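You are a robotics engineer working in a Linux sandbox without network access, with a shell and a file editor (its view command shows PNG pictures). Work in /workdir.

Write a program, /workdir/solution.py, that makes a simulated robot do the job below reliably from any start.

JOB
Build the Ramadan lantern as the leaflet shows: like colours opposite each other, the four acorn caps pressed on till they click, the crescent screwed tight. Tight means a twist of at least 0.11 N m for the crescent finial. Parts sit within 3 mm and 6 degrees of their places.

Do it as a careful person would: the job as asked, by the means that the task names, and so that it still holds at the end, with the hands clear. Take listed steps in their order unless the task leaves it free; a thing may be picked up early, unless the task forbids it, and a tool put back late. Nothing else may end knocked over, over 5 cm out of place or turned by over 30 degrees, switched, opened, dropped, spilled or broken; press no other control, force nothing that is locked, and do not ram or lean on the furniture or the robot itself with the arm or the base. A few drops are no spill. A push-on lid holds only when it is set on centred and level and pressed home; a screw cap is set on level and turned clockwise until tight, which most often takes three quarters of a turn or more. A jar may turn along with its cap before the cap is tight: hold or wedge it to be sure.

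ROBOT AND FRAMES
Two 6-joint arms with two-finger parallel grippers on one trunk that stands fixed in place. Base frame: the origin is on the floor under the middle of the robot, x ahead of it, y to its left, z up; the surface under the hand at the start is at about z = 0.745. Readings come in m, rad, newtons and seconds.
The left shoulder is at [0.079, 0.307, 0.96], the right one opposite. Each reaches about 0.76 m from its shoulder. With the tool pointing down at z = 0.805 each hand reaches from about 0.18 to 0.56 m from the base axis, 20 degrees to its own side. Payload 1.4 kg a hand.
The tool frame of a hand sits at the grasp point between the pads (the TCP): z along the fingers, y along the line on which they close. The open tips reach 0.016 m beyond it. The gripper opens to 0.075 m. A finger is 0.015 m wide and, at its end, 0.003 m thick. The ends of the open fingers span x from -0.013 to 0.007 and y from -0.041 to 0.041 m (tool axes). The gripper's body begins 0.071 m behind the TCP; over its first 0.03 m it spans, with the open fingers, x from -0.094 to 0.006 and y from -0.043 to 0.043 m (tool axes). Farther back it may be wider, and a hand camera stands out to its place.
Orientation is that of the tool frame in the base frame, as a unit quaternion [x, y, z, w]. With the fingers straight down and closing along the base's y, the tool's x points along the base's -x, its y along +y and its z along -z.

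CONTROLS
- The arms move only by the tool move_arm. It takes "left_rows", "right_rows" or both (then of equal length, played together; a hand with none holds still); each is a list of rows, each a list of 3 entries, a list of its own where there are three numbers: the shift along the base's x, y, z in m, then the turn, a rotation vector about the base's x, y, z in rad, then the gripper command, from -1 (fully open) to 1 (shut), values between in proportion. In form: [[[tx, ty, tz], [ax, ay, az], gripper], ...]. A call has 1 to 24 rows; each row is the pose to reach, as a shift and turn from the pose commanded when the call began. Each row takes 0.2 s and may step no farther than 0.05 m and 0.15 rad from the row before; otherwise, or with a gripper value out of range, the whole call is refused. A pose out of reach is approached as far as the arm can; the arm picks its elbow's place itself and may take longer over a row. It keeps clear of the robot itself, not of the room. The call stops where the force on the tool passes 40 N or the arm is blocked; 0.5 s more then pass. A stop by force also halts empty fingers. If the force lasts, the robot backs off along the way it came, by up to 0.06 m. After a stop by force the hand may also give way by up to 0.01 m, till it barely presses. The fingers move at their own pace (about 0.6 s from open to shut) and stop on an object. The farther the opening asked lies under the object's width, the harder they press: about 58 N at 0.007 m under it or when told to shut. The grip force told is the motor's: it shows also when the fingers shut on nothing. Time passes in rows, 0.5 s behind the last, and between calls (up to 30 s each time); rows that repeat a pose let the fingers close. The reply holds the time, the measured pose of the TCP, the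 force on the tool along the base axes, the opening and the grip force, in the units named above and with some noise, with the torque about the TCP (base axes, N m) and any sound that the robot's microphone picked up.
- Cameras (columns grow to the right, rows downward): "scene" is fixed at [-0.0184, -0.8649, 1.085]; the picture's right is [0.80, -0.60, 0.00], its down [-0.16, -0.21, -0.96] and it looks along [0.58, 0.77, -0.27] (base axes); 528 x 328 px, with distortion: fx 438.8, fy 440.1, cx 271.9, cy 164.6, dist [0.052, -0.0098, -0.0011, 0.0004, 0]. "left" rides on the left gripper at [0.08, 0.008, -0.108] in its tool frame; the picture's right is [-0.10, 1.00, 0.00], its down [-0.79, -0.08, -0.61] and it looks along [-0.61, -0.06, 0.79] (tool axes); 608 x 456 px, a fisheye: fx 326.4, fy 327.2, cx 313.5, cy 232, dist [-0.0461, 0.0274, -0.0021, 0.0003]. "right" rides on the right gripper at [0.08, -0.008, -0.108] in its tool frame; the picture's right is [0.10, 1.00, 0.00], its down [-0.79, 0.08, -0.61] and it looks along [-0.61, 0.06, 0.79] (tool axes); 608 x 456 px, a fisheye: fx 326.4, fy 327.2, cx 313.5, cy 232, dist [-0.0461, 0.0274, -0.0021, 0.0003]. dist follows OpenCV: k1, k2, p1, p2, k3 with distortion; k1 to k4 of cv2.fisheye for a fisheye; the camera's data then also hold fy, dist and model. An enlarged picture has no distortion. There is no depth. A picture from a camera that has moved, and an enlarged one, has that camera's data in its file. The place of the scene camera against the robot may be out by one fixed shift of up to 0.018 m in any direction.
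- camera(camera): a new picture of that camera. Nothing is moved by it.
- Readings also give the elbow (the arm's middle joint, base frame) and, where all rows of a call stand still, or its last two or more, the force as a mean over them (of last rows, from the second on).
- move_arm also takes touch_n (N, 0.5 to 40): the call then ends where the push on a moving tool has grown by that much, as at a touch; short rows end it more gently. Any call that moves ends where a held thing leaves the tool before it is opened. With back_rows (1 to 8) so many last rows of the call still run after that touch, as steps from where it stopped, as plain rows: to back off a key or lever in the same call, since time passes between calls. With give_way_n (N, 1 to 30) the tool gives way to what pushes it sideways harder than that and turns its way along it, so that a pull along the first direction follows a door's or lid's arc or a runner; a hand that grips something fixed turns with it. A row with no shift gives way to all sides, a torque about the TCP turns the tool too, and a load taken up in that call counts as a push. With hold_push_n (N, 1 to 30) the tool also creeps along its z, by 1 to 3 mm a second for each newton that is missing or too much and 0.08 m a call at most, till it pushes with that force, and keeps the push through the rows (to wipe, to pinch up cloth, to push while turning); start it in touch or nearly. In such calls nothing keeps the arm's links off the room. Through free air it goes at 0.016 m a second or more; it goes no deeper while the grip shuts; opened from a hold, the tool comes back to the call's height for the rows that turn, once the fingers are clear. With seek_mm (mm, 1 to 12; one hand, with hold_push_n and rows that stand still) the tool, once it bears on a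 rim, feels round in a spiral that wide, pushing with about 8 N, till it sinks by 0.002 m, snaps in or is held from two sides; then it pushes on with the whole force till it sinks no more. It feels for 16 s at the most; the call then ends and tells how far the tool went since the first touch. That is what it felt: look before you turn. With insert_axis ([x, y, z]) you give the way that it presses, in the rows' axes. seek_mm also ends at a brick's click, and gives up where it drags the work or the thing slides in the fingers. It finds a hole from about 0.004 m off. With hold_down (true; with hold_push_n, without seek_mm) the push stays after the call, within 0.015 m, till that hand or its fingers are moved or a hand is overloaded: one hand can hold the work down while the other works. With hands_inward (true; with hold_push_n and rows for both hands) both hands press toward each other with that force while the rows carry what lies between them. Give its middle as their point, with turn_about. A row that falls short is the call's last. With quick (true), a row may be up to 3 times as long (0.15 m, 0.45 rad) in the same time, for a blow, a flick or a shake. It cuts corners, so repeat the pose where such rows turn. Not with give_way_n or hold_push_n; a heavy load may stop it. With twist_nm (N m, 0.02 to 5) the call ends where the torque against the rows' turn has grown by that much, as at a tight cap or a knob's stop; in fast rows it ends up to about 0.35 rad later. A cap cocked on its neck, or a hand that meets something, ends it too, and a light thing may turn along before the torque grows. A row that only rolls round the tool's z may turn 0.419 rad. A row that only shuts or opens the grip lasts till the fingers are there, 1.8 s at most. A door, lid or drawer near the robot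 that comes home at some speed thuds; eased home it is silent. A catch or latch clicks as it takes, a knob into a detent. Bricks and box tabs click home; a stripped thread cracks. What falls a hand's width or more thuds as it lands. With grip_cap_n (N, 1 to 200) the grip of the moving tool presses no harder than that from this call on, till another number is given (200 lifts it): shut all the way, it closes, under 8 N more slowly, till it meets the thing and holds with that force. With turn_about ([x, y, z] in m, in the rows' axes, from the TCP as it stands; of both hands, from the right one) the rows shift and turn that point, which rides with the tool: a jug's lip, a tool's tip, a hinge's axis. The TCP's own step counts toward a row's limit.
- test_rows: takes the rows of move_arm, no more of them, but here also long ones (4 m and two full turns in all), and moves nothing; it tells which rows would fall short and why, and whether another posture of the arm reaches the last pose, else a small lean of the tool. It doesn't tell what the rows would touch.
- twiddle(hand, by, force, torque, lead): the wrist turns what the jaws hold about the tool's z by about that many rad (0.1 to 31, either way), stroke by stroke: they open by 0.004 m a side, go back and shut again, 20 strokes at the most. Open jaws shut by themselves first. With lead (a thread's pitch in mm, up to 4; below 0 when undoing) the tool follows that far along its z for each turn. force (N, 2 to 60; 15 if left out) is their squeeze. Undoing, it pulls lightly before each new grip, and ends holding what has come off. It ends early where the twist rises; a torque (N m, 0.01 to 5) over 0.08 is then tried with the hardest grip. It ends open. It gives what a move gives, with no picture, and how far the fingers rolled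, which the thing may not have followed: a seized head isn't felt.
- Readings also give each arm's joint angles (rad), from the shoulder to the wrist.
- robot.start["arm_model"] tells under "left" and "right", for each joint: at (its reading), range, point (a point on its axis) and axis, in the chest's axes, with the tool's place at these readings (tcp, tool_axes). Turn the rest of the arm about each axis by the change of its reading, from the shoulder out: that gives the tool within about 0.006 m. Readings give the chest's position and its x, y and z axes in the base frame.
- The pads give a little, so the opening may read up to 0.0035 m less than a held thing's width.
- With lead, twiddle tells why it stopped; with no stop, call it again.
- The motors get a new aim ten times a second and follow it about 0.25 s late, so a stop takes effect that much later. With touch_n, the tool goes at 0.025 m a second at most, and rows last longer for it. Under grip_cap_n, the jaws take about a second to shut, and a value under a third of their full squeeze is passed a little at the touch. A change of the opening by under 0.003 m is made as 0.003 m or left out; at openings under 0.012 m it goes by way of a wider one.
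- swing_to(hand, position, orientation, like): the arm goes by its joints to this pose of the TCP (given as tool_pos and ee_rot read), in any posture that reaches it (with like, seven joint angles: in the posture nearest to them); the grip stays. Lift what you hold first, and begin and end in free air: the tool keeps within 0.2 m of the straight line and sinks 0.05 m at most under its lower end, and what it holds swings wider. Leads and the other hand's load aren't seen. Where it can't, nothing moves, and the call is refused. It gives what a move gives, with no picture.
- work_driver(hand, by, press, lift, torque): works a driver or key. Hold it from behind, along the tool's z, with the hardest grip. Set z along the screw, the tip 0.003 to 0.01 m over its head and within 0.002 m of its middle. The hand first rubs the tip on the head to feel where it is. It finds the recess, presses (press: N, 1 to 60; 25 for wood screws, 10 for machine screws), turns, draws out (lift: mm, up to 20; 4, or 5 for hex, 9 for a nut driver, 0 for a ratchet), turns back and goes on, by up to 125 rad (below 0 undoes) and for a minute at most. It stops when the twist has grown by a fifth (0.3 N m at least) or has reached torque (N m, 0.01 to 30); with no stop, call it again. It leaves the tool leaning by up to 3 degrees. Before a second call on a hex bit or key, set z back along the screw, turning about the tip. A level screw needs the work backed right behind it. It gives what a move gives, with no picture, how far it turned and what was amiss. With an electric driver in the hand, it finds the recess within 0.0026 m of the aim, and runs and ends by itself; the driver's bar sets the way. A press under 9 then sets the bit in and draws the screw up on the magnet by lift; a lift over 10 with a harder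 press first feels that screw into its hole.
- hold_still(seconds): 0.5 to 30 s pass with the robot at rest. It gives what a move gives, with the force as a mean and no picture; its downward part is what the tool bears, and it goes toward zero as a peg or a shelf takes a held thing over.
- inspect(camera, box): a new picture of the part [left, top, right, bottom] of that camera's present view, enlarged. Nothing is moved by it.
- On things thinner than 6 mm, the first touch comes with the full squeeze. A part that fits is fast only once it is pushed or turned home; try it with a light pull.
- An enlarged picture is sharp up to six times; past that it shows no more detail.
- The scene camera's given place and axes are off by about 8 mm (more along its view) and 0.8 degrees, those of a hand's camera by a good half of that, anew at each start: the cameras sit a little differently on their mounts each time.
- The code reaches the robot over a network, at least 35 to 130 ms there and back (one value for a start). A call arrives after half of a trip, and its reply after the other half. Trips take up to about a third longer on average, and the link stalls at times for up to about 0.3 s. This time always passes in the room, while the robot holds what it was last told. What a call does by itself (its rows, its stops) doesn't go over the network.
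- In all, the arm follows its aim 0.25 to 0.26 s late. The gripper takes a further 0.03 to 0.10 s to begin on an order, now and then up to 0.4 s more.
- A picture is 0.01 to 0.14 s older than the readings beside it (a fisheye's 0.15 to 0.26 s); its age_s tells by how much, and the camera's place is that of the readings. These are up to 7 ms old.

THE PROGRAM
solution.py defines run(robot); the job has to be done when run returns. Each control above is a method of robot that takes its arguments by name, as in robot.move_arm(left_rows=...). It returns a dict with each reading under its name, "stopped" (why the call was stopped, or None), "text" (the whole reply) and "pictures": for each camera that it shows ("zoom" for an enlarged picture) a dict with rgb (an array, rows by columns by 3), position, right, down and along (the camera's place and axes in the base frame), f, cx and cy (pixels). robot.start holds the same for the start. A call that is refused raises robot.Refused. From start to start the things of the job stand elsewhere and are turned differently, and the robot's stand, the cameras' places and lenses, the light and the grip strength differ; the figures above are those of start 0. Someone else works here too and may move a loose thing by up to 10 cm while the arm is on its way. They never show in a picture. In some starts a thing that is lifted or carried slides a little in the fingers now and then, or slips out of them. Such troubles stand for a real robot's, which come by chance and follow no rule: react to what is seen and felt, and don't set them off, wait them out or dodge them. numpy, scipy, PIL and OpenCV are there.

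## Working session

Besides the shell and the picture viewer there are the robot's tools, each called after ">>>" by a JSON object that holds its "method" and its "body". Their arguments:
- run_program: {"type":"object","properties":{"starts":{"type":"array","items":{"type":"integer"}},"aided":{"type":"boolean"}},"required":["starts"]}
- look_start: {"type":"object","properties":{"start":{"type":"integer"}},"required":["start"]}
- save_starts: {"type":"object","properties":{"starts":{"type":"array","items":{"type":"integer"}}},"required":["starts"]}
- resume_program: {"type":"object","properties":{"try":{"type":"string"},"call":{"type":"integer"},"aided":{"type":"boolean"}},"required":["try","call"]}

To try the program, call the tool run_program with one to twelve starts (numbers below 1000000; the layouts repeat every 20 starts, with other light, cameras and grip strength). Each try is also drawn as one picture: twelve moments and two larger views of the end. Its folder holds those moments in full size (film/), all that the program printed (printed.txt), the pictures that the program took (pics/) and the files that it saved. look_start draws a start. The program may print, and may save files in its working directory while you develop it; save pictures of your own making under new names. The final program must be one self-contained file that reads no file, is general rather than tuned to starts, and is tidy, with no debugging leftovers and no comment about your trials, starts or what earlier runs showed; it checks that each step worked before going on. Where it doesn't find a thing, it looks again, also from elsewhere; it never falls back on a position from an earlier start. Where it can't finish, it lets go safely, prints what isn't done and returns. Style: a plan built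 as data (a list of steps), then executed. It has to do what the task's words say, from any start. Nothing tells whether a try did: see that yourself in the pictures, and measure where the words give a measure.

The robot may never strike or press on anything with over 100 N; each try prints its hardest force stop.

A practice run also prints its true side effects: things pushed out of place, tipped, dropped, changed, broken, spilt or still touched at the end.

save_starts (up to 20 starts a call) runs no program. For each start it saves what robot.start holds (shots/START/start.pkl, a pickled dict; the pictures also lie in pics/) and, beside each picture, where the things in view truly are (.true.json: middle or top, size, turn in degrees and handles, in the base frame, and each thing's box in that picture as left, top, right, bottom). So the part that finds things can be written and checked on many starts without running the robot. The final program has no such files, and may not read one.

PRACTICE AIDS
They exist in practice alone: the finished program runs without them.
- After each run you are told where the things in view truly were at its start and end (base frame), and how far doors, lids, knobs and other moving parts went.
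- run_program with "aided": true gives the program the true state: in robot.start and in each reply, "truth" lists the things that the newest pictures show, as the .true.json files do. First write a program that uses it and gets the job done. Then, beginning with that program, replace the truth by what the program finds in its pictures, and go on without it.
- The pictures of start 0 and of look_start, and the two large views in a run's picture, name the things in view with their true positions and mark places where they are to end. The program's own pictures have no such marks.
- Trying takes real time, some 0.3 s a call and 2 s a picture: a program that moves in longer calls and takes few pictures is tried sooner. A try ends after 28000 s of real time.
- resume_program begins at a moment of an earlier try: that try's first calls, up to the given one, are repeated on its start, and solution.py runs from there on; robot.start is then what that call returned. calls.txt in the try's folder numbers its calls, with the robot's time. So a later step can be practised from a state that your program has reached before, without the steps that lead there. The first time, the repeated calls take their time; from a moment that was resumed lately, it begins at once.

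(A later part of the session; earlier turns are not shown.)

```bash
cd /workdir; ls; wc -l src/*
```

```text
build.py
dev
pics
runs
shots
solution.py
src
start0
    92 src/00_head.py
   105 src/10_kin.py
   297 src/20_shapes.py
   209 src/30_vision.py
   189 src/40_arm.py
    46 src/50_calib.py
   151 src/55_survey.py
   110 src/57_kinds.py
   137 src/60_room.py
   323 src/70_bench.py
   253 src/80_hands.py
   290 src/85_build.py
    24 src/90_plan.py
  2226 total
```

>>> {"method": "resume_program", "body": {"try": "028_start14", "call": 1123}}

```text
start 14: the program ran to its end; ended at 2769 s after 16 calls; force stops 0; side effects: none; picture: runs/029_start14/film.png
truly, at the start (base frame, m): brass lantern base middle [0.424, 0.096, 0.805], turned -91.0 degrees; grooved pillar middle [0.299, 0.257, 0.797], turned -90.0 degrees; grooved pillar middle [0.363, 0.257, 0.797], turned -90.0 degrees; grooved pillar middle [0.427, 0.257, 0.797], turned -90.0 degrees; grooved pillar middle [0.491, 0.257, 0.797], turned -90.0 degrees; red glass pane middle [0.335, 0.457, 0.794], turned -90.0 degrees; green glass pane middle [0.335, 0.352, 0.794], turned -90.0 degrees; green glass pane middle [0.455, 0.457, 0.794], turned -90.0 degrees; red glass pane middle [0.455, 0.352, 0.794], turned -90.0 degrees; candle holder middle [0.342, -0.119, 0.759], turned 35.0 degrees; battery candle middle [0.337, -0.184, 0.781], turned -53.0 degrees; lantern top plate middle [0.45, -0.114, 0.758], turned 178.0 degrees; lantern dome middle [0.46, -0.248, 0.786], turned -88.0 degrees; acorn cap middle [0.399, -0.234, 0.757], turned 44.0 degrees; acorn cap middle [0.414, -0.309, 0.757], turned -107.0 degrees; acorn cap middle [0.561, -0.329, 0.752], turned 1.0 degrees
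truly, at the end (base frame, m): brass lantern base middle [0.371, 0.045, 0.805], turned -95.0 degrees; grooved pillar middle [0.334, 0.088, 0.804], turned -5.0 degrees; grooved pillar middle [0.414, 0.081, 0.804], turned -95.0 degrees; grooved pillar middle [0.327, 0.008, 0.804], turned 175.0 degrees; green glass pane middle [0.374, 0.085, 0.806], turned 175.0 degrees; red glass pane middle [0.33, 0.048, 0.806], turned 85.0 degrees; lantern top plate middle [0.371, 0.045, 0.86], turned -96.0 degrees; lantern dome middle [0.371, 0.045, 0.896], turned -97.0 degrees; acorn cap middle [0.414, 0.081, 0.865], turned -41.0 degrees; acorn cap middle [0.327, 0.009, 0.865], turned -128.0 degrees; acorn cap middle [0.334, 0.088, 0.865], turned -75.0 degrees; crescent finial middle [0.371, 0.045, 0.948], turned 172.0 degrees; pane tray middle [0.394, 0.367, 0.758], turned -90.0 degrees; festive lantern leaflet middle [0.67, 0.003, 0.878], turned -95.0 degrees; fittings tray middle [0.388, -0.205, 0.751], turned -88.0 degrees
step -0.005 thr 0.11 -> yaw -0.0 Mz 0.10 stopped in row 3 (  z 0.9663
step -0.005 thr 0.11 -> yaw 0.1 Mz 0.09 stopped in row 4 (  z 0.9663
step +0.006 thr 0.06 -> yaw 3.1 Mz -0.06 stopped in row 12   z 0.9664
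step +0.006 thr 0.11 -> yaw 3.5 Mz -0.02 stopped in row 6 (  z 0.9663
step +0.006 thr 0.15 -> yaw 10.7 Mz -0.19 ran through  z 0.9659
step -0.012 thr 0.11 -> yaw 7.2 Mz 0.05 stopped in row 10   z 0.9661
step -0.012 thr 0.15 -> yaw 6.9 Mz 0.06 stopped in row 4 (  z 0.9661
step -0.012 thr 0.20 -> yaw 0.1 Mz 0.05 stopped in row 13   z 0.9664
step -0.012 thr 0.30 -> yaw 0.1 Mz 0.01 stopped in row 4 (  z 0.9664
step -0.012 thr 0.45 -> yaw -0.0 Mz 0.10 stopped in row 5 (  z 0.9664
step -0.012 thr 0.60 -> yaw -0.2 Mz 0.17 stopped in row 5 (  z 0.9665
step -0.012 thr 0.80 -> yaw -0.6 Mz 0.35 stopped in row 7 (  z 0.9670
step -0.012 thr 1.10 -> yaw -13.5 Mz 1.18 ran through  z 0.9674
step -0.012 thr 1.10 -> yaw -26.0 Mz 1.64 ran through  z 0.9669
```

```bash
cd /workdir; cat src/85_build.py src/90_plan.py
```

```text
# ---------------------------------------------------------------------------- building

ATTEMPTS = 6
EASY_REACH = 0.28
BASE_FRICTION = 7.0
BASE_TRAIL = 0.08
PRESS_FORCES = (10, 16, 22, 28, 33, 37)
TIGHT = 0.15
MOST_STROKES = 30
STROKE_STEP = 0.02


@dataclass
class Step:
    """One step of the plan. A part's seat is in the lantern's frame; the heights are in millimetres over the seat."""
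    text: str
    action: object
    kind: Kind = None
    seat: np.ndarray = None
    entries: tuple = ()      # where the part has to find its way into or onto something
    clear: float = 0.0       # where it is clear of the lantern


def drawn(pose, pulls):
    """The base's pose(s) once its first rod has been shifted so, and how far askew it is pulled. It swings in behind the rod."""
    rod = apply(pose, np.array([ROD_OFFSET, ROD_OFFSET, 0]) * MM)
    askew = wrapped(yaw_of(pose) + np.pi / 4 - np.arctan2(pulls[..., 1], pulls[..., 0]))
    left = 2 * np.arctan(np.tan(askew / 2) * np.exp(-np.linalg.norm(pulls, axis=-1) / BASE_TRAIL))
    return shift(pulls[..., 0], pulls[..., 1]) @ about(rod, turn(Z, left - askew)) @ pose, np.abs(askew)


class Builder(Handler):
    """Carries out the steps of the plan."""

    @property
    def holder(self):
        return next((arm for arm in self.arms if arm.held), None)

    def carry_out(self, step):
        """Does a step; where something goes wrong, it takes stock and tries again."""
        lost = False
        for attempt in range(ATTEMPTS):
            try:
                if attempt:
                    lost |= self.free_hands()
                    if lost:
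                        self.look_round()
                    if self.holder and attempt >= 3:
                        self.set_aside(self.holder)
                    lost = False
                    if step.kind and self.taken(step.seat):
                        return
                return step.action(self, step)
            except Trouble as trouble:
                print(f"While trying to {step.text}: {trouble}")
                lost |= isinstance(trouble, Lost)
        raise Trouble(f"{ATTEMPTS} tries have failed")

    def free_hands(self):
        """Gets the hands out from among the things after a mishap. Returns whether a part has been dropped."""
        dropped = False
        for arm in self.arms:
            if arm.held and arm.width < 1 * MM:
                arm.held, arm.weight, dropped = None, 0.0, True
            if arm.way_out is not None:
                arm.relax()
                if not arm.held and not arm.gap:
                    arm.set_gap(max(arm.grip.opening, arm.width + 10 * MM))
                self.withdraw(arm)
            if not arm.command_known:
                arm.take_command()
        return dropped

    def look_over(self, step):
        self.get_bearings()

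    # the base

    def plan_drag(self):
        """How to draw the base nearer to both shoulders, as (hold on a rod, the rod's shift); None if it is near enough."""
        ideal = np.array([SHOULDER_X + EASY_REACH, 0])
        obstacles = self.obstacles(self.arms[0], [BASE])
        least = min(obstacles.clearance(BASE.shape, self.lantern) - 1.5 * MM, 6 * MM)
        pulls = np.mgrid[-0.24:0.1:0.01, -0.16:0.17:0.01].reshape(2, -1).T
        options = []
        for pose in BASE.alike(self.lantern):
            takes = self.holds(BASE.grips, pose[None], lifts(0.08))
            ends, askew = drawn(pose, pulls)
            misses = np.linalg.norm(ends[:, :2, 3] - ideal, axis=1) + 0.012 * askew
            useful = (misses < np.linalg.norm(pose[:2, 3] - ideal) - 0.02) & (askew < 1.5) & self.table.holds(ends[:, :3, 3], 0.09)
            options += [(miss, pull, takes) for miss, pull in zip(misses[useful], pulls[useful]) if takes]
        for _, pull, takes in sorted(options, key=lambda option: option[0]):
            pose = takes[0].pose
            way = drawn(pose, np.linspace(pull, pull / 6, 6))[0]
            if obstacles.clearance(BASE.shape, way[0]) > 12 * MM and all(obstacles.clearance(BASE.shape, each) > least for each in way):
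                take = best_pair(takes, self.holds(BASE.grips, pose[None], shift(*pull) @ lifts(0.08), [BASE], takes))[1]
                if take:
                    return take, pull
        return None

    def slide_base(self, step):
        """Draws the base by one of its rods to where both hands reach all of it."""
        for _ in range(3):
            plan = self.plan_drag()
            if plan is None:
                break
            self.drag(*plan)
        self.lantern = max(BASE.alike(self.lantern), key=lambda pose: pose[0, 0])

    def drag(self, take, pull):
        arm, before = take.arm, self.lantern
        tool = self.clasp(take, BASE, 0.08)
        force = BASE_FRICTION * unit([*pull, 0])
        arm.glide(tool, rest=0, push=force)
        arm.glide(shift(*pull) @ tool, 6 * MM, 3, force)
        arm.relax()
        arm.set_gap(24 * MM)
        self.lantern = drawn(take.pose, (arm.tool - tool)[:2, 3])[0] @ inverse(take.pose) @ before
        self.withdraw(arm)
        self.lantern = levelled(self.examine(arm, BASE, self.lantern, self.bodies(without=[BASE])).pose, TABLE_Z)

    # the parts

    def line_up(self, step, seats):
        """Fetches the part and brings it just over one of the seats. Returns the arm, and its tool's pose with the part seated."""
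        seats, moves = np.concatenate([step.kind.alike(seat) for seat in seats]), lifts(step.clear * MM)
        if not self.holder:
            self.fetch(step.kind, self.lantern @ seats, moves)
        arm = self.holder
        seat = inverse(self.lantern) @ self.carry(arm, self.lantern @ seats, moves, step.clear * MM)
        self.check_hold(arm)
        if step.kind.flat:
            self.watch_hold(arm)
        for within in (2.5, 0.9):
            tool = self.sight_lantern(arm)[0] @ seat @ inverse(arm.held.pose)
            if arm.aim[2, 3] - tool[2, 3] > (step.entries[0] + 40) * MM:
                arm.settle(shift(z=(step.clear - 12) * MM) @ tool, 2 * MM)
            arm.settle(shift(z=step.entries[0] * MM + HOVER) @ tool, within * MM)
            if within > 1:
                self.check_hold(arm)
        return arm, tool

    def insert(self, step):
        """Puts a part into its seat from above."""
        if self.perched and self.seated(step):
            return
        arm, tool = self.line_up(step, [step.seat])
        for entry in step.entries:
            if arm.aim[2, 3] - tool[2, 3] > (entry + 8) * MM:
                arm.glide(shift(z=(entry + 2) * MM) @ tool, 5 * MM, 2)
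            tool = self.feel_down(arm, tool, entry * MM, min(3.5, entry / 2) * MM, None if entry == step.entries[0] else 1)
        if step.entries[-1] > 6:
            arm.glide(shift(z=2 * MM) @ tool, 5 * MM, 0, LIGHT_PUSH)
            self.feel_down(arm, tool, 4 * MM, 1.5 * MM, 1)
        self.release(arm)
        self.check_seat(arm, step)

    def perch(self, step, seats):
        """Stands a cap loosely on the handiest of some rods."""
        arm, tool = self.line_up(step, seats)
        self.feel_down(arm, tool, step.entries[0] * MM, 3.5 * MM)
        self.release(arm)

    def stands_on_pin(self, step):
        """Looks whether the part stands upright on its pin, and returns the part's pose in the lantern's frame if it does."""
        if self.perched and not self.holder:
            fit = self.locate(self.perched)
            pose = inverse(self.sight_lantern(self.active)[0]) @ fit.pose
            off = apply(inverse(step.seat), step.kind.middle(pose)) - step.kind.centre
            if np.linalg.norm(off[:2]) < 5 * MM and off[2] < (step.entries[0] + 1) * MM and pose[2, 2] > 0.9:
                return pose
        return None

    def press_on(self, step):
        """Stands a cap on its rod, takes it anew from above and presses it down till it clicks.

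        If the hand that picks the cap up cannot reach that rod, the cap goes by way of another one.
        """
        for arm in self.arms:
            arm.heard = ""
        bare = [rod for rod in turn(Z, np.arange(4) * np.pi / 2) @ step.seat if not self.taken(rod)]
        for _ in range(3):
            if self.stands_on_pin(step) is not None:
                break
            self.perch(step, [step.seat] if self.perched or self.within_reach(step) else bare)
        else:
            raise Trouble(f"the {step.kind.name} does not stay on its rod")
        holds = self.holds(PRESSING_GRIPS, self.lantern @ CAP.alike(step.seat), lifts(PICK_HEIGHT), [self.perched])
        if not holds:
            raise Trouble(f"the {step.kind.name} cannot be reached from above")
        hold = min(holds, key=lambda hold: hold.cost + hold.grip.cost)
        arm = hold.arm
        tool = self.clasp(replace(hold, pose=shift(z=2 * MM) @ hold.pose), CAP, PICK_HEIGHT)
        try:
            for force in PRESS_FORCES:
                if not self.clicked:
                    arm.glide(shift(z=-2 * MM) @ tool, rest=2, push=-force * UP)
            arm.glide(arm.aim, rest=0)
        finally:
            if self.clicked:
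                self.book(step)
            self.unclasp(arm)
        if self.perched:
            raise Trouble(f"the {step.kind.name} does not click")

    @property
    def clicked(self):
        heard = " ".join(arm.heard for arm in self.arms)
        return heard.count("snap") + heard.count("click") > heard.count("pop")

    def taken(self, seat):
        return any(np.allclose(seat[:3, 3], thing.pose[:3, 3]) for thing in self.built)

    def within_reach(self, step):
        """Whether the arm that has the part, or is nearest to it, can easily bring it to its seat."""
        arms = [self.holder] if self.holder else [self.nearest_arm(thing.middle) for thing in self.loose if thing.kind is step.kind]
        holds = self.holds(SIDE_GRIPS, self.lantern @ step.kind.alike(step.seat), lifts(step.clear * MM))
        return any(hold.arm in arms and hold.cost < 1.8 for hold in holds)

    def screw_on(self, step):
        """Stands the crescent on its stud and turns it clockwise, stroke by stroke, till it is tight."""
        for _ in range(MOST_STROKES):
            pose = self.stands_on_pin(step)
            if pose is None:
                self.start_thread(step)
            elif self.stroke(levelled(step.seat @ turn(Z, yaw_of(pose)), np.clip(pose[2, 3], step.seat[2, 3], step.seat[2, 3] + 6 * MM))):
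                return self.book(step)
        raise Trouble(f"the {step.kind.name} does not get tight")

    def start_thread(self, step):
        """Sets the crescent on its stud with a wiggle and a little turn, till a light pull shows that the thread has caught."""
        arm, tool = self.line_up(step, [step.seat])
        for place in self.feelers(tool):
            arm.glide(shift(z=step.entries[0] * MM + HOVER) @ place, 2 * MM, 4)
            goal = shift(z=(step.entries[0] - 3) * MM) @ place
            arm.glide(goal, 2 * MM, 5, LIGHT_PUSH)
            turns = about(apply(goal, arm.held.pose[:3, 3]), turn(Z, np.linspace(0, -8 * DEG, len(WIGGLE))))
            arm.shake_through(WIGGLE @ turns @ goal, 4)
            rest = arm.tool
            arm.glide(shift(z=rest[2, 3] + 6 * MM - goal[2, 3]) @ arm.aim, 2 * MM, 6)
            if arm.tool[2, 3] < rest[2, 3] + 3 * MM:
                arm.glide(rest, 2 * MM, 5, LIGHT_PUSH)
                return self.release(arm)
        raise Trouble(f"the {step.kind.name} does not catch on its thread")

    def stroke(self, pose):
        """Turns the crescent, which has that pose on the lantern, as far as a hand can. Returns whether it has got tight."""
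        poses = self.lantern @ CRESCENT.alike(pose)
        for angle in np.arange(150, 29, -15) * DEG:
            turns = about(poses[0, :3, 3], turn(Z, np.linspace(0, -angle, 7)))
            holds = self.holds(TURNING_GRIPS, poses, np.concatenate([turns, shift(z=PICK_HEIGHT) @ turns[[0, -1]]]), [self.perched])
            if holds:
                break
        else:
            raise Trouble("no hand can turn the crescent")
        hold = min(holds, key=lambda hold: hold.cost + hold.grip.cost)
        arm, thing = hold.arm, self.perched
        tool = self.clasp(hold, CRESCENT, PICK_HEIGHT)
        try:
            arm.glide(tool, rest=3, push=2 * LIGHT_PUSH)
            axis = (tool @ inverse(hold.grip.pose))[:3, 3]
            return arm.twist(about(axis, turn(Z, -np.arange(0, angle, STROKE_STEP))) @ tool, TIGHT)
        finally:
            thing.pose = thing.pose @ turn(Z, difference(arm.tool, tool)[5])
            self.unclasp(arm)

    def seated(self, step):
        """Looks from another place whether the part on the lantern sits in its seat after all."""
        self.locate(self.perched)
        try:
            self.check_seat(self.active, step)
        except Trouble:
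            return False
        return True

    def check_seat(self, arm, step):
        """Makes sure that the part which has been let go sits in its seat."""
        thing = self.perched
        lantern, picture = self.sight_lantern(arm)
        seat = min(lantern @ step.kind.alike(step.seat), key=lambda pose: np.abs(pose - thing.pose).sum())
        roots = spread(0.5, 0.5, 0.4, 1), spread(1.5, 4, 2, 3)
        fit = likeliest(picture, step.kind.shape, seat, roots, self.bodies(without=[thing]), step.kind.colour)
        off = difference(fit.pose, seat)
        if fit.quality < GOOD_FIT or np.linalg.norm(off[:2]) > 3 * MM or off[2] > 2.5 * MM:
            raise Trouble(f"the {step.kind.name} does not sit in its place")
        self.book(step)

    def book(self, step):
        self.loose.remove(self.perched)
        self.built.append(Thing(step.kind, step.seat))
# ---------------------------------------------------------------------------- the plan

def seat(x, y, z, yaw=0):
    return shift(x * MM, y * MM, z * MM) @ turn(Z, yaw * DEG)


CORNERS = square(ROD_OFFSET)[[0, 3, 1, 2]]   # the far ones first
SIDES = ((RED_PANE, ROD_OFFSET, 0, 90), (RED_PANE, -ROD_OFFSET, 0, 90), (GREEN_PANE, 0, -ROD_OFFSET, 0), (GREEN_PANE, 0, ROD_OFFSET, 0))

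PLAN = [
    Step("look over the table", Builder.look_over),
    Step("draw the base within reach", Builder.slide_base),
    Step("set the candle holder into the base", Builder.insert, HOLDER, seat(0, 0, 11.5), (5.5,), 128),
    Step("stand the candle in the holder", Builder.insert, CANDLE, seat(0, 0, 14.5), (15,), 125),
    *[Step(f"slide pillar {number} over its rod", Builder.insert, PILLAR, seat(x, y, 11.5), (107.5, 5.5), 128)
      for number, (x, y) in enumerate(CORNERS, 1)],
    *[Step(f"slide a {kind.name} into the grooves", Builder.insert, kind, seat(x, y, 17, yaw), (89.5,), 122)
      for kind, x, y, yaw in SIDES],
    Step("lay the top plate over the rods", Builder.insert, TOP, seat(0, 0, 106.5), (12.5,), 36),
    *[Step(f"press acorn cap {number} onto its rod", Builder.press_on, CAP, seat(x, y, 109.5), (9.5,), 34)
      for number, (x, y) in enumerate(CORNERS, 1)],
    Step("set the dome into the collar", Builder.insert, DOME, seat(0, 0, 113.5), (9,), 36),
    Step("screw the crescent onto the dome", Builder.screw_on, CRESCENT, seat(0, 0, 178.9), (7.8,), 28),
]
```

```bash
cd /workdir; cat src/40_arm.py src/80_hands.py
```

```text
# ---------------------------------------------------------------------------- arms

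FRICTION_BAND = np.array([6, 17, -12, 10, 11, 9]) * 1e-3
USUAL_LAG = np.array([0, 0.3, 3, -2, 0, 0]) * 1e-3
ROWS_PER_CALL = 24
UP, NO_PUSH = np.array([0.0, 0.0, 1.0]), np.zeros(3)


class Arm:
    """One arm with its camera. It is commanded by joint angles and steered by true poses of the tool."""

    def __init__(self, robot, name):
        self.robot, self.name = robot, name
        self.side = 1 if name == "right" else -1
        self.shoulder = shift(SHOULDER_X, -self.side * SHOULDER_Y, SHOULDER_Z)
        self.note(robot.start)
        self.lens = robot.start["pictures"][name]
        self.model = ArmModel(self.shoulder, inverse(self.nominal(self.joints)) @ camera_pose(self.lens))
        self.goal = self.command = self.joints
        self.command_known = False
        self.gap = FULL_GAP
        self.lag = USUAL_LAG
        self.push = NO_PUSH
        self.weight, self.weight_at = 0.0, np.zeros(3)
        self.wood = USUAL_WOOD
        self.heard = ""
        self.held = None         # the part in the hand, with its pose in the tool's frame
        self.grip = None         # how it was taken
        self.way_out = None      # while the hand is down among things: the height at which it is free again

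    def nominal(self, joints):
        """The tool pose as the robot itself reckons it."""
        return self.shoulder @ joint_frames(joints)[-1]

    def note(self, reply):
        """Keeps a reply's readings; the tool's position makes the rounded joint angles finer."""
        q = reply[f"{self.name}_joint angles"]
        joints = np.array([self.side * q[0], q[1], q[3], q[4], self.side * (q[5] - np.pi / 2), self.side * q[6]])
        places = self.nominal(joints + np.vstack([np.zeros(6), 1e-5 * np.eye(6)]))[:, :3, 3]
        slopes = (places[1:] - places[0]).T / 1e-5
        miss = reply[f"{self.name}_tool_pos"] - places[0]
        self.joints = joints + slopes.T @ np.linalg.solve(slopes @ slopes.T + 0.1 * np.eye(3), miss)
        self.width = reply[f"{self.name}_grip_width"]
        self.reply = reply

    @property
    def tool(self):
        return self.model.tool(self.joints, self.command - self.joints)

    @property
    def aim(self):
        """The pose at which the tool is meant to be."""
        return self.model.tool(self.goal)

    @property
    def shape(self):
        """The hand with what it holds."""
        if self.held:
            return gripper_shape(self.width).add(self.held.kind.shape, self.held.pose)
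        return gripper_shape(max(self.gap, self.width))

    def take_command(self):
        """Makes the robot's commanded pose a known one, at the arm's present posture. Needs free air."""
        pose = self.nominal(self.joints)
        try:
            reply = self.robot.swing_to(hand=self.name, position=pose[:3, 3].tolist(),
                                        orientation=Rotation.from_matrix(pose[:3, :3]).as_quat().tolist())
        except self.robot.Refused:
            return
        self.goal = self.command = self.joints
        self.command_known = not reply["stopped"]
        self.note(reply)

    def play(self, commands, **options):
        """Sends joint commands, one a row. Returns why the robot stopped, or None."""
        grip = float(np.clip(1 - 2 * self.gap / FULL_GAP, -1, 1))
        for first in range(0, len(commands), ROWS_PER_CALL):
            batch = np.array(commands[first:first + ROWS_PER_CALL])
            changes = difference(self.nominal(batch), self.nominal(self.command))
            rows = [[change[:3].tolist(), change[3:].tolist(), grip] for change in changes]
            self.note(self.robot.move_arm(**{f"{self.name}_rows": rows}, **options))
            self.heard += str(self.reply.get("heard", ""))
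            short = "out of reach" in self.reply["text"]
            stop = self.reply["stopped"] or ("it fell short" if short and np.abs(batch[-1] - self.joints).max() > 0.04 else None)
            self.command_known &= not (stop or short)
            self.command = batch[-1]
            if stop:
                self.goal = self.command = self.joints
                return stop
        return None

    def follow(self, postures, push=NO_PUSH, swing=0.0):
        """Goes through the postures, a row each, bearing the load and pushing with a force."""
        lead = strain_for(postures, self.weight * UP, self.weight_at) + strain_for(postures, push, np.zeros(3))
        self.goal = postures[-1]
        stop = self.play(postures + lead + swing - self.lag)
        if stop:
            raise Trouble(f"the {self.name} arm was stopped: {stop}")

    def travel(self, postures, speed=1.0):
        """A brisk move through free air, in rows as long as is allowed, easing in and out."""
        corners = np.vstack([self.goal, postures])
        fine = np.vstack([corners[:1]] + [np.linspace(a, b, 13)[1:] for a, b in zip(corners, corners[1:])])
        poses = self.nominal(fine)
        steps = difference(poses[1:], poses[:-1])
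        effort = np.maximum(np.linalg.norm(steps[:, :3], axis=1) / 0.044, np.linalg.norm(steps[:, 3:], axis=1) / 0.13)
        done = np.r_[0, np.cumsum(effort / speed + 1e-9)]
        shares = np.r_[0.5, np.ones(max(0, int(np.ceil(done[-1] - 1.2)))), 0.5, 0.2]
        marks = np.cumsum(shares) / shares.sum() * done[-1]
        self.follow(np.stack([np.interp(marks, done, fine[:, j]) for j in range(6)], 1))

    def shake_through(self, poses, rest=0, push=None):
        """Follows the poses, a row each, and stays on the last for some rows more. The push changes gradually.

        The commands swing to and fro across the joints' friction, so that no joint sticks short of its goal.
        """
        postures = self.model.joints(np.concatenate([poses, np.repeat(poses[-1:], rest + 1, 0)]))
        if joint_room(postures).min() < -0.01:
            raise Trouble(f"a pose is out of the {self.name} arm's reach")
        swing = np.r_[np.full(len(poses), 1.25), np.linspace(1.3, 0.6, rest), 0]
        swing = np.outer(swing * (-1) ** np.arange(len(swing))[::-1], FRICTION_BAND)
        swing += 0.5 * np.abs(FRICTION_BAND) * np.tanh(np.diff(postures, axis=0, prepend=[self.goal]) / 0.003)
        before, self.push = self.push, self.push if push is None else push
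        ramp = (np.arange(1, len(swing) + 1) / max(1, np.linalg.norm(self.push - before) / 1.5)).clip(max=1)
        self.follow(postures, before + np.outer(ramp, self.push - before), swing)

    def glide(self, goal, step=5 * MM, rest=7, push=NO_PUSH):
        """An exact move on a straight line."""
        change = difference(goal, self.aim)
        count = max(np.linalg.norm(change[:3]) / step, np.linalg.norm(change[3:]) / min(0.08, 8 * step),
                    np.linalg.norm(push - self.push) / 1.5 - rest)
        self.shake_through(between(self.aim, goal, int(count) + 1), rest, push)

    def settle(self, goal, within=1.0 * MM, step=8 * MM):
        """Brings the tool to a pose in free air, and learns how far the joints rest from their commands."""
        for _ in range(3):
            self.glide(goal, step, rest=8)
            late = self.joints - self.goal
            self.lag = self.lag + 0.15 * late + 0.6 * (late - late.clip(-0.006, 0.006))
            if np.linalg.norm(difference(self.tool, goal)[:3] * [1, 1, 0.5]) < within:
                return

    def twist(self, poses, torque):
        """Turns through the poses, a row each. Returns whether the torque against the turn has grown by that much."""
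        postures = self.model.joints(poses)
        lead = strain_for(postures, self.push, np.zeros(3))
        lead += 0.7 * np.abs(FRICTION_BAND) * np.tanh(np.diff(postures, axis=0, prepend=postures[:1]) / 0.001)
        self.goal = postures[-1]
        stop = self.play(postures + lead - self.lag, twist_nm=torque)
        if stop and "twist" not in stop and "torque" not in stop:
            raise Trouble(f"the {self.name} arm was stopped: {stop}")
        return bool(stop)

    def relax(self):
        """Takes all push off the tool, where it stands."""
        self.goal, self.push = self.joints, NO_PUSH
        self.play(np.linspace(self.command, self.joints, int(np.abs(self.joints - self.command).max() / 0.03) + 2)[1:])

    def set_gap(self, gap, rows=1):
        self.gap = float(np.clip(gap, 0, FULL_GAP))
        self.play([self.command] * rows)

    def look(self, points=None):
        """A picture; given world points, an enlarged one of the part of the view that holds them."""
        if points is None:
            shot = self.robot.camera(camera=self.name)["pictures"][self.name]
        else:
            pixels = Picture(self.lens, self.model, self.joints, 0.0, self.gap).project(points)
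            size = np.array(self.lens["rgb"].shape[1::-1])
            low, high = pixels.min(0).clip(0, size), pixels.max(0).clip(0, size)
            half = np.clip((high - low).max() / 2, 60, 200)
            centre = ((low + high) / 2).clip(half, size - half)
            box = np.r_[centre - half, centre + half].astype(int).tolist()
            shot = self.robot.inspect(camera=self.name, box=box)["pictures"]["zoom"]
        joints = solve_joints(inverse(self.shoulder) @ camera_pose(shot) @ inverse(self.model.nominal_mount))
        picture = Picture(shot, self.model, joints, self.command - joints, self.width, self.wood)
        if points is None:
            self.wood = picture.measure_wood()
        return picture

    def viewpoint(self, target, distance, heading, tilt, lean=0.0, above=10 * DEG):
        """Tool pose(s) that show the target at that distance and that angle above the middle of the picture."""
        frame = tool_frame(heading, tilt, lean)
        sight = self.model.mount @ turn(X, above) @ shift(z=distance)
        return shift(*target) @ frame @ shift(*-np.moveaxis(sight[..., :3, 3], -1, 0))

    def bearing(self, point):
        """The direction from the shoulder to a point."""
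        return np.arctan2(point[1] - self.shoulder[1, 3], point[0] - self.shoulder[0, 3])
# ---------------------------------------------------------------------------- handling parts

PICK_HEIGHT = 44 * MM
HOVER = 4 * MM
LIGHT_PUSH = -1.2 * UP
FEELERS = ((0, 0), (2, 0), (-2, 0), (0, 1.7), (0, -1.7), (4, 0), (-4, 0))
WIGGLE = np.array([turn(Z, k * np.pi / 4) @ shift(min(4, k, 16 - k) * MM) @ turn(Z, -k * np.pi / 4) for k in range(1, 17)])


class Handler(Bench):
    """Picks parts up, carries them and sets them down."""

    # choosing holds

    def holds(self, grips, poses, moves, without=(), among=None, slack=0.0):
        """The best hold for each arm and grip on a part in one of these poses."""
        found = []
        for arm in self.arms:
            obstacles = self.obstacles(arm, without)
            found += [best_hold(arm, grip, poses, moves, obstacles, slack) for grip in grips
                      if among is None or any(hold.arm is arm and hold.grip is grip for hold in among)]
        return [hold for hold in found if hold]

    def lift_for(self, thing):
        """How far a thing has to be lifted to be free."""
        if thing is not self.perched:
            return PICK_HEIGHT
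        return max(PICK_HEIGHT, TABLE_Z + (ROD_TIP + 20) * MM - apply(thing.pose, thing.kind.shape.corners)[:, 2].min())

    def takes(self, thing, among=None):
        """The holds by which a thing can be taken up; in a tight spot, also those that may brush its neighbours."""
        there = thing.kind.grips, thing.kind.alike(thing.pose), lifts(self.lift_for(thing))
        return self.holds(*there, among=among) or ([] if among else self.holds(*there, slack=2.5 * MM))

    def free_spots(self, arm, thing):
        """Flat places with much room around them and within easy reach, best first."""
        places = np.mgrid[0.2:0.6:0.01, -0.55:0.55:0.01].reshape(2, -1).T
        radius = np.ptp(thing.kind.shape.corners, axis=0).max() / 2
        places = places[self.table.holds(places, radius + 0.04)]
        places = np.c_[places, self.table.floor(places)]
        flat = np.vstack([apply(pose, shape.skin) for shape, pose in self.fixtures])
        tall = np.vstack([apply(pose, shape.skin) for shape, pose in self.bodies(without=[thing])])
        edge, room = (cKDTree(points[:, :2]).query(places[:, :2])[0] - radius for points in (flat, tall))
        reach = np.linalg.norm(places[:, :2] - arm.model.stand[:2, 3], axis=1)
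        merit = np.minimum(room, 0.09) + 0.3 * np.minimum(edge, 0.05) - 0.4 * np.abs(reach - 0.33)
        spots = []
        for index in sorted(np.flatnonzero((edge > 0.012) & (room > 0.02)), key=lambda index: -merit[index]):
            if len(spots) < 3 and all(np.linalg.norm(places[index] - spot) > 0.06 for spot in spots):
                spots.append(places[index])
        return spots

    def plan_detour(self, thing, takes, gives):
        """The best way to set a thing down so that it can be taken for its goal, as (cost, take, put)."""
        kind, best = thing.kind, (np.inf, None, None)
        for spot in self.free_spots(min(takes, key=lambda hold: hold.cost).arm, thing):
            for pose in kind.ways_to_rest(spot):
                there = kind.grips, kind.alike(pose), lifts(PICK_HEIGHT), [thing]
                onward = best_pair(self.holds(*there, gives), gives)[0]
                if onward < best[0]:
                    cost, take, put = best_pair(takes, self.holds(*there, takes))
                    best = min(best, (cost + onward, take, put), key=lambda plan: plan[0])
            if best[1]:
                break
        return best

    # the hand's work

    def grasp(self, thing, doubt, take):
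        """Shuts the fingers on a thing, whose pose has that covariance, after a second look from just above it.

        Returns the pose that the tool was to have.
        """
        arm, kind = take.arm, thing.kind
        self.go(arm, shift(z=PICK_HEIGHT) @ take.tool, take.grip.opening)
        picture = arm.look(surroundings(kind.shape, thing.pose, 6 * MM))
        roots = np.linalg.cholesky(doubt + ARM_DRIFT), spread_about(shift(*thing.middle), thing.pose, (4, 4, 2), (3, 3, 6))
        fit = likeliest(picture, kind.shape, thing.pose, roots, self.bodies(without=[thing]), kind.colour)
        if fit.quality < GOOD_FIT:
            raise Lost(f"the {kind.name} has moved")
        tool = fit.pose @ inverse(thing.pose) @ take.tool
        thing.pose = fit.pose
        self.reach_down(arm, tool, 16 * MM)
        self.shut(arm, take.grip, kind)
        return tool

    def pick(self, thing, fit, take):
        """Takes up a thing that has just been examined."""
        arm, kind = take.arm, thing.kind
        tool = self.grasp(thing, 2 * fit.covariance, take)
        missed = difference(inverse(arm.tool) @ tool, np.eye(4))
        arm.way_out = tool[2, 3] + self.lift_for(thing)
        self.loose.remove(thing)
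        arm.held = Thing(kind, nudged(np.eye(4), missed * [1, 0, 1, 0, 1, 0]) @ inverse(take.grip.pose))
        arm.weight, arm.weight_at = kind.weight, arm.held.middle
        self.withdraw(arm)
        self.check_hold(arm)

    def clasp(self, hold, kind, height):
        """Shuts the fingers on a piece of the lantern, coming down from that height. Returns the pose that the tool was to have."""
        arm, before = hold.arm, self.lantern
        self.go(arm, shift(z=height) @ hold.tool, hold.grip.opening)
        tool = self.sight_lantern(arm)[0] @ inverse(before) @ hold.tool
        self.reach_down(arm, tool, height - 18 * MM)
        self.shut(arm, hold.grip, kind)
        return tool

    def unclasp(self, arm):
        arm.relax()
        arm.set_gap(arm.grip.opening)
        self.withdraw(arm)

    def reach_down(self, arm, tool, height):
        """Brings the open fingers straight down to a pose, having settled at that height over it."""
        arm.way_out = arm.aim[2, 3]
        arm.settle(shift(z=height) @ tool, 1.8 * MM)
        for _ in range(3):
            arm.glide(tool, 4 * MM)
            if np.linalg.norm(difference(arm.tool, tool)[:3]) < 1.8 * MM:
                break
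        if np.linalg.norm(difference(arm.tool, tool)[:3]) > 3.5 * MM:
            raise Lost("something is in the fingers' way")

    def shut(self, arm, grip, kind):
        arm.grip = grip
        arm.set_gap(0, 2)
        if not grip.closed_on(arm.width):
            raise Lost(f"the fingers missed the {kind.name}")

    def withdraw(self, arm):
        """Lifts the hand straight out from among the things."""
        if arm.way_out is not None:
            arm.glide(shift(z=arm.way_out - arm.aim[2, 3]) @ arm.aim, 7 * MM, 1)
        arm.way_out = None

    def check_hold(self, arm):
        """Sees how the part sits in the fingers."""
        kind = arm.held.kind
        if arm.grip.closed_on(arm.width):
            picture = arm.look(surroundings(kind.shape, arm.tool @ arm.held.pose, 8 * MM))
            guess = picture.tool @ arm.held.pose
            pads = shift(*apply(picture.tool, arm.grip.pad * UP)) @ turn(Z, np.arctan2(-picture.tool[0, 1], picture.tool[1, 1]))
            roots = [spread_about(pads, guess, *sizes) for sizes in (((0.6, 0.4, 0.5), (0.4, 0.5, 0.4)), ((2.5, 0.7, 4), (1.5, 8, 1.5)))]
            fit = likeliest(picture, kind.shape, guess, roots[:1 if kind.flat else 2], self.bodies(), kind.colour)
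            if fit.quality > GOOD_FIT:
                arm.held.pose = inverse(picture.tool) @ fit.pose
                return
        raise Lost(f"the {kind.name} is not in the fingers as it should be")

    def watch_hold(self, arm):
        """Has the other arm see how a flat part hangs over the lantern, since the hand's own camera sees it edge on."""
        kind, watcher = arm.held.kind, self.other(arm)
        lantern, hand = self.sight_lantern(arm)[0], (gripper_shape(arm.width), arm.tool)
        pose = arm.tool @ arm.held.pose
        target = (kind.middle(pose) + apply(lantern, 0.1 * UP)) / 2
        with self.avoiding((arm.shape, arm.tool), (FOREARM, arm.model.frames(arm.joints)[2])):
            postures = self.viewpoints(watcher, target, (0.28, 0.38), (5, 55), 25)
            if not len(postures):
                raise Trouble(f"there is no place to look at the {kind.name} from")
            tools = watcher.model.tool(postures)
            facing = np.abs(unit((tools @ watcher.model.mount)[:, :3, 3] - target) @ pose[:3, 1])
            both = np.vstack([surroundings(kind.shape, pose, 10 * MM), apply(lantern, BASE.shape.corners)])
            try:
                self.move(watcher, tools[np.argmax(facing.clip(max=0.7) - 0.1 * np.abs(postures - watcher.joints).max(1))])
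                seen, picture = self.sight_lantern(watcher, both, [hand])
            finally:
                self.move(watcher, high_pose(watcher, *PARKING))
        change = seen @ inverse(lantern)
        root = spread_about(change @ arm.tool, change @ pose, (4, 0.8, 4), (0.6, 8, 0.6))
        fit = fit_shape(picture, kind.shape, change @ pose, root, self.bodies() + [hand], kind.colour)
        if fit.quality < GOOD_FIT:
            raise Lost(f"the {kind.name} is not in the fingers as it should be")
        arm.held.pose = inverse(change @ arm.tool) @ fit.pose

    def carry(self, arm, poses, moves, height):
        """Carries the held part to that height over the easiest of these poses, and returns this pose."""
        grip = replace(arm.grip, pose=inverse(arm.held.pose))
        hold = best_hold(arm, grip, poses, moves, self.obstacles(arm), 3 * MM)
        if hold is None:
            raise Trouble(f"the {arm.held.kind.name} cannot be set down as it is held")
        self.go(arm, shift(z=height) @ hold.tool)
        arm.way_out = arm.aim[2, 3]
        return hold.pose

    def feelers(self, tool):
        """A pose of the tool, and then poses a little aside of it."""
        across = unit(tool[:2, 1])
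        return [shift(*(ahead * across[::-1] * [1, -1] + aside * across) * MM) @ tool for ahead, aside in FEELERS]

    def feel_down(self, arm, tool, rim, depth, tries=None):
        """Sets the held part lightly on a rim, that high over its seat, till it sinks by the depth.

        Where it does not, it is wiggled, then lifted and set on a little aside. Returns the seat that it has found.
        """
        for number, place in enumerate(self.feelers(tool)[:tries]):
            if number:
                arm.glide(shift(z=rim + HOVER) @ place, 2 * MM, 6)
            goal = shift(z=rim - depth) @ place
            arm.glide(goal, 2 * MM, 5, LIGHT_PUSH)
            if arm.tool[2, 3] > goal[2, 3]:
                arm.shake_through(WIGGLE @ goal, 4)
            if arm.tool[2, 3] < goal[2, 3] and np.linalg.norm(difference(arm.tool, goal)[:2]) < 5.5 * MM:
                return place
        raise Trouble(f"the {arm.held.kind.name} does not go in")

    def release(self, arm):
        """Lets the held part go where it is and lifts the hand off. Returns the part as a loose thing."""
        thing = Thing(arm.held.kind, arm.tool @ arm.held.pose)
        width = 2 * np.abs(apply(arm.held.pose, thing.kind.shape.corners)[:, 1]).max()
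        arm.weight = 0.0
        arm.glide(arm.tool, rest=3)
        arm.set_gap(max(width + 10 * MM, arm.grip.opening) if width < 0.05 else arm.grip.opening)
        arm.held = None
        self.loose.append(thing)
        self.withdraw(arm)
        return thing

    def put_down(self, arm, poses):
        """Sets the held part on the table in one of these poses, and returns it as a loose thing."""
        tool = self.carry(arm, poses, lifts(PICK_HEIGHT), PICK_HEIGHT) @ inverse(arm.held.pose)
        arm.settle(shift(z=10 * MM) @ tool)
        arm.glide(shift(z=-2 * MM) @ tool, 2 * MM, 5, LIGHT_PUSH)
        return self.release(arm)

    def set_aside(self, arm):
        """Puts the held part down wherever there is room."""
        kind = arm.held.kind
        poses = [kind.alike(pose) for spot in self.free_spots(arm, arm.held) for pose in kind.ways_to_rest(spot)]
        return self.put_down(arm, np.reshape(poses, (-1, 4, 4)))

    def fetch(self, kind, poses, moves):
        """Gets a part of that kind into a hand so that it can be brought to one of the poses."""
        things = [thing for thing in ([self.perched] if self.perched else self.loose) if thing.kind is kind]
        if not things:
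            raise Lost(f"no {kind.name} is in view")
        gives = self.holds(kind.grips, poses, moves, things)
        if not gives:
            raise Trouble(f"the place of the {kind.name} is out of reach")
        thing = min(things, key=lambda thing: min(best_pair(self.takes(thing, gives), gives)[0], 10 + self.random.random()))
        for _ in range(3):
            fit = self.locate(thing)
            takes = self.takes(thing)
            if not takes:
                raise Trouble(f"the {kind.name} cannot be got at")
            cost, take, put = best_pair(takes, gives)
            detour = self.plan_detour(thing, takes, gives) if cost > 4 else (np.inf,)
            if cost < detour[0] + 0.5:
                return self.pick(thing, fit, take)
            if detour[0] == np.inf:
                break
            _, take, put = detour
            self.pick(thing, fit, take)
            thing = self.put_down(take.arm, kind.alike(put.pose))
        raise Trouble(f"the {kind.name} cannot be turned the right way")
```

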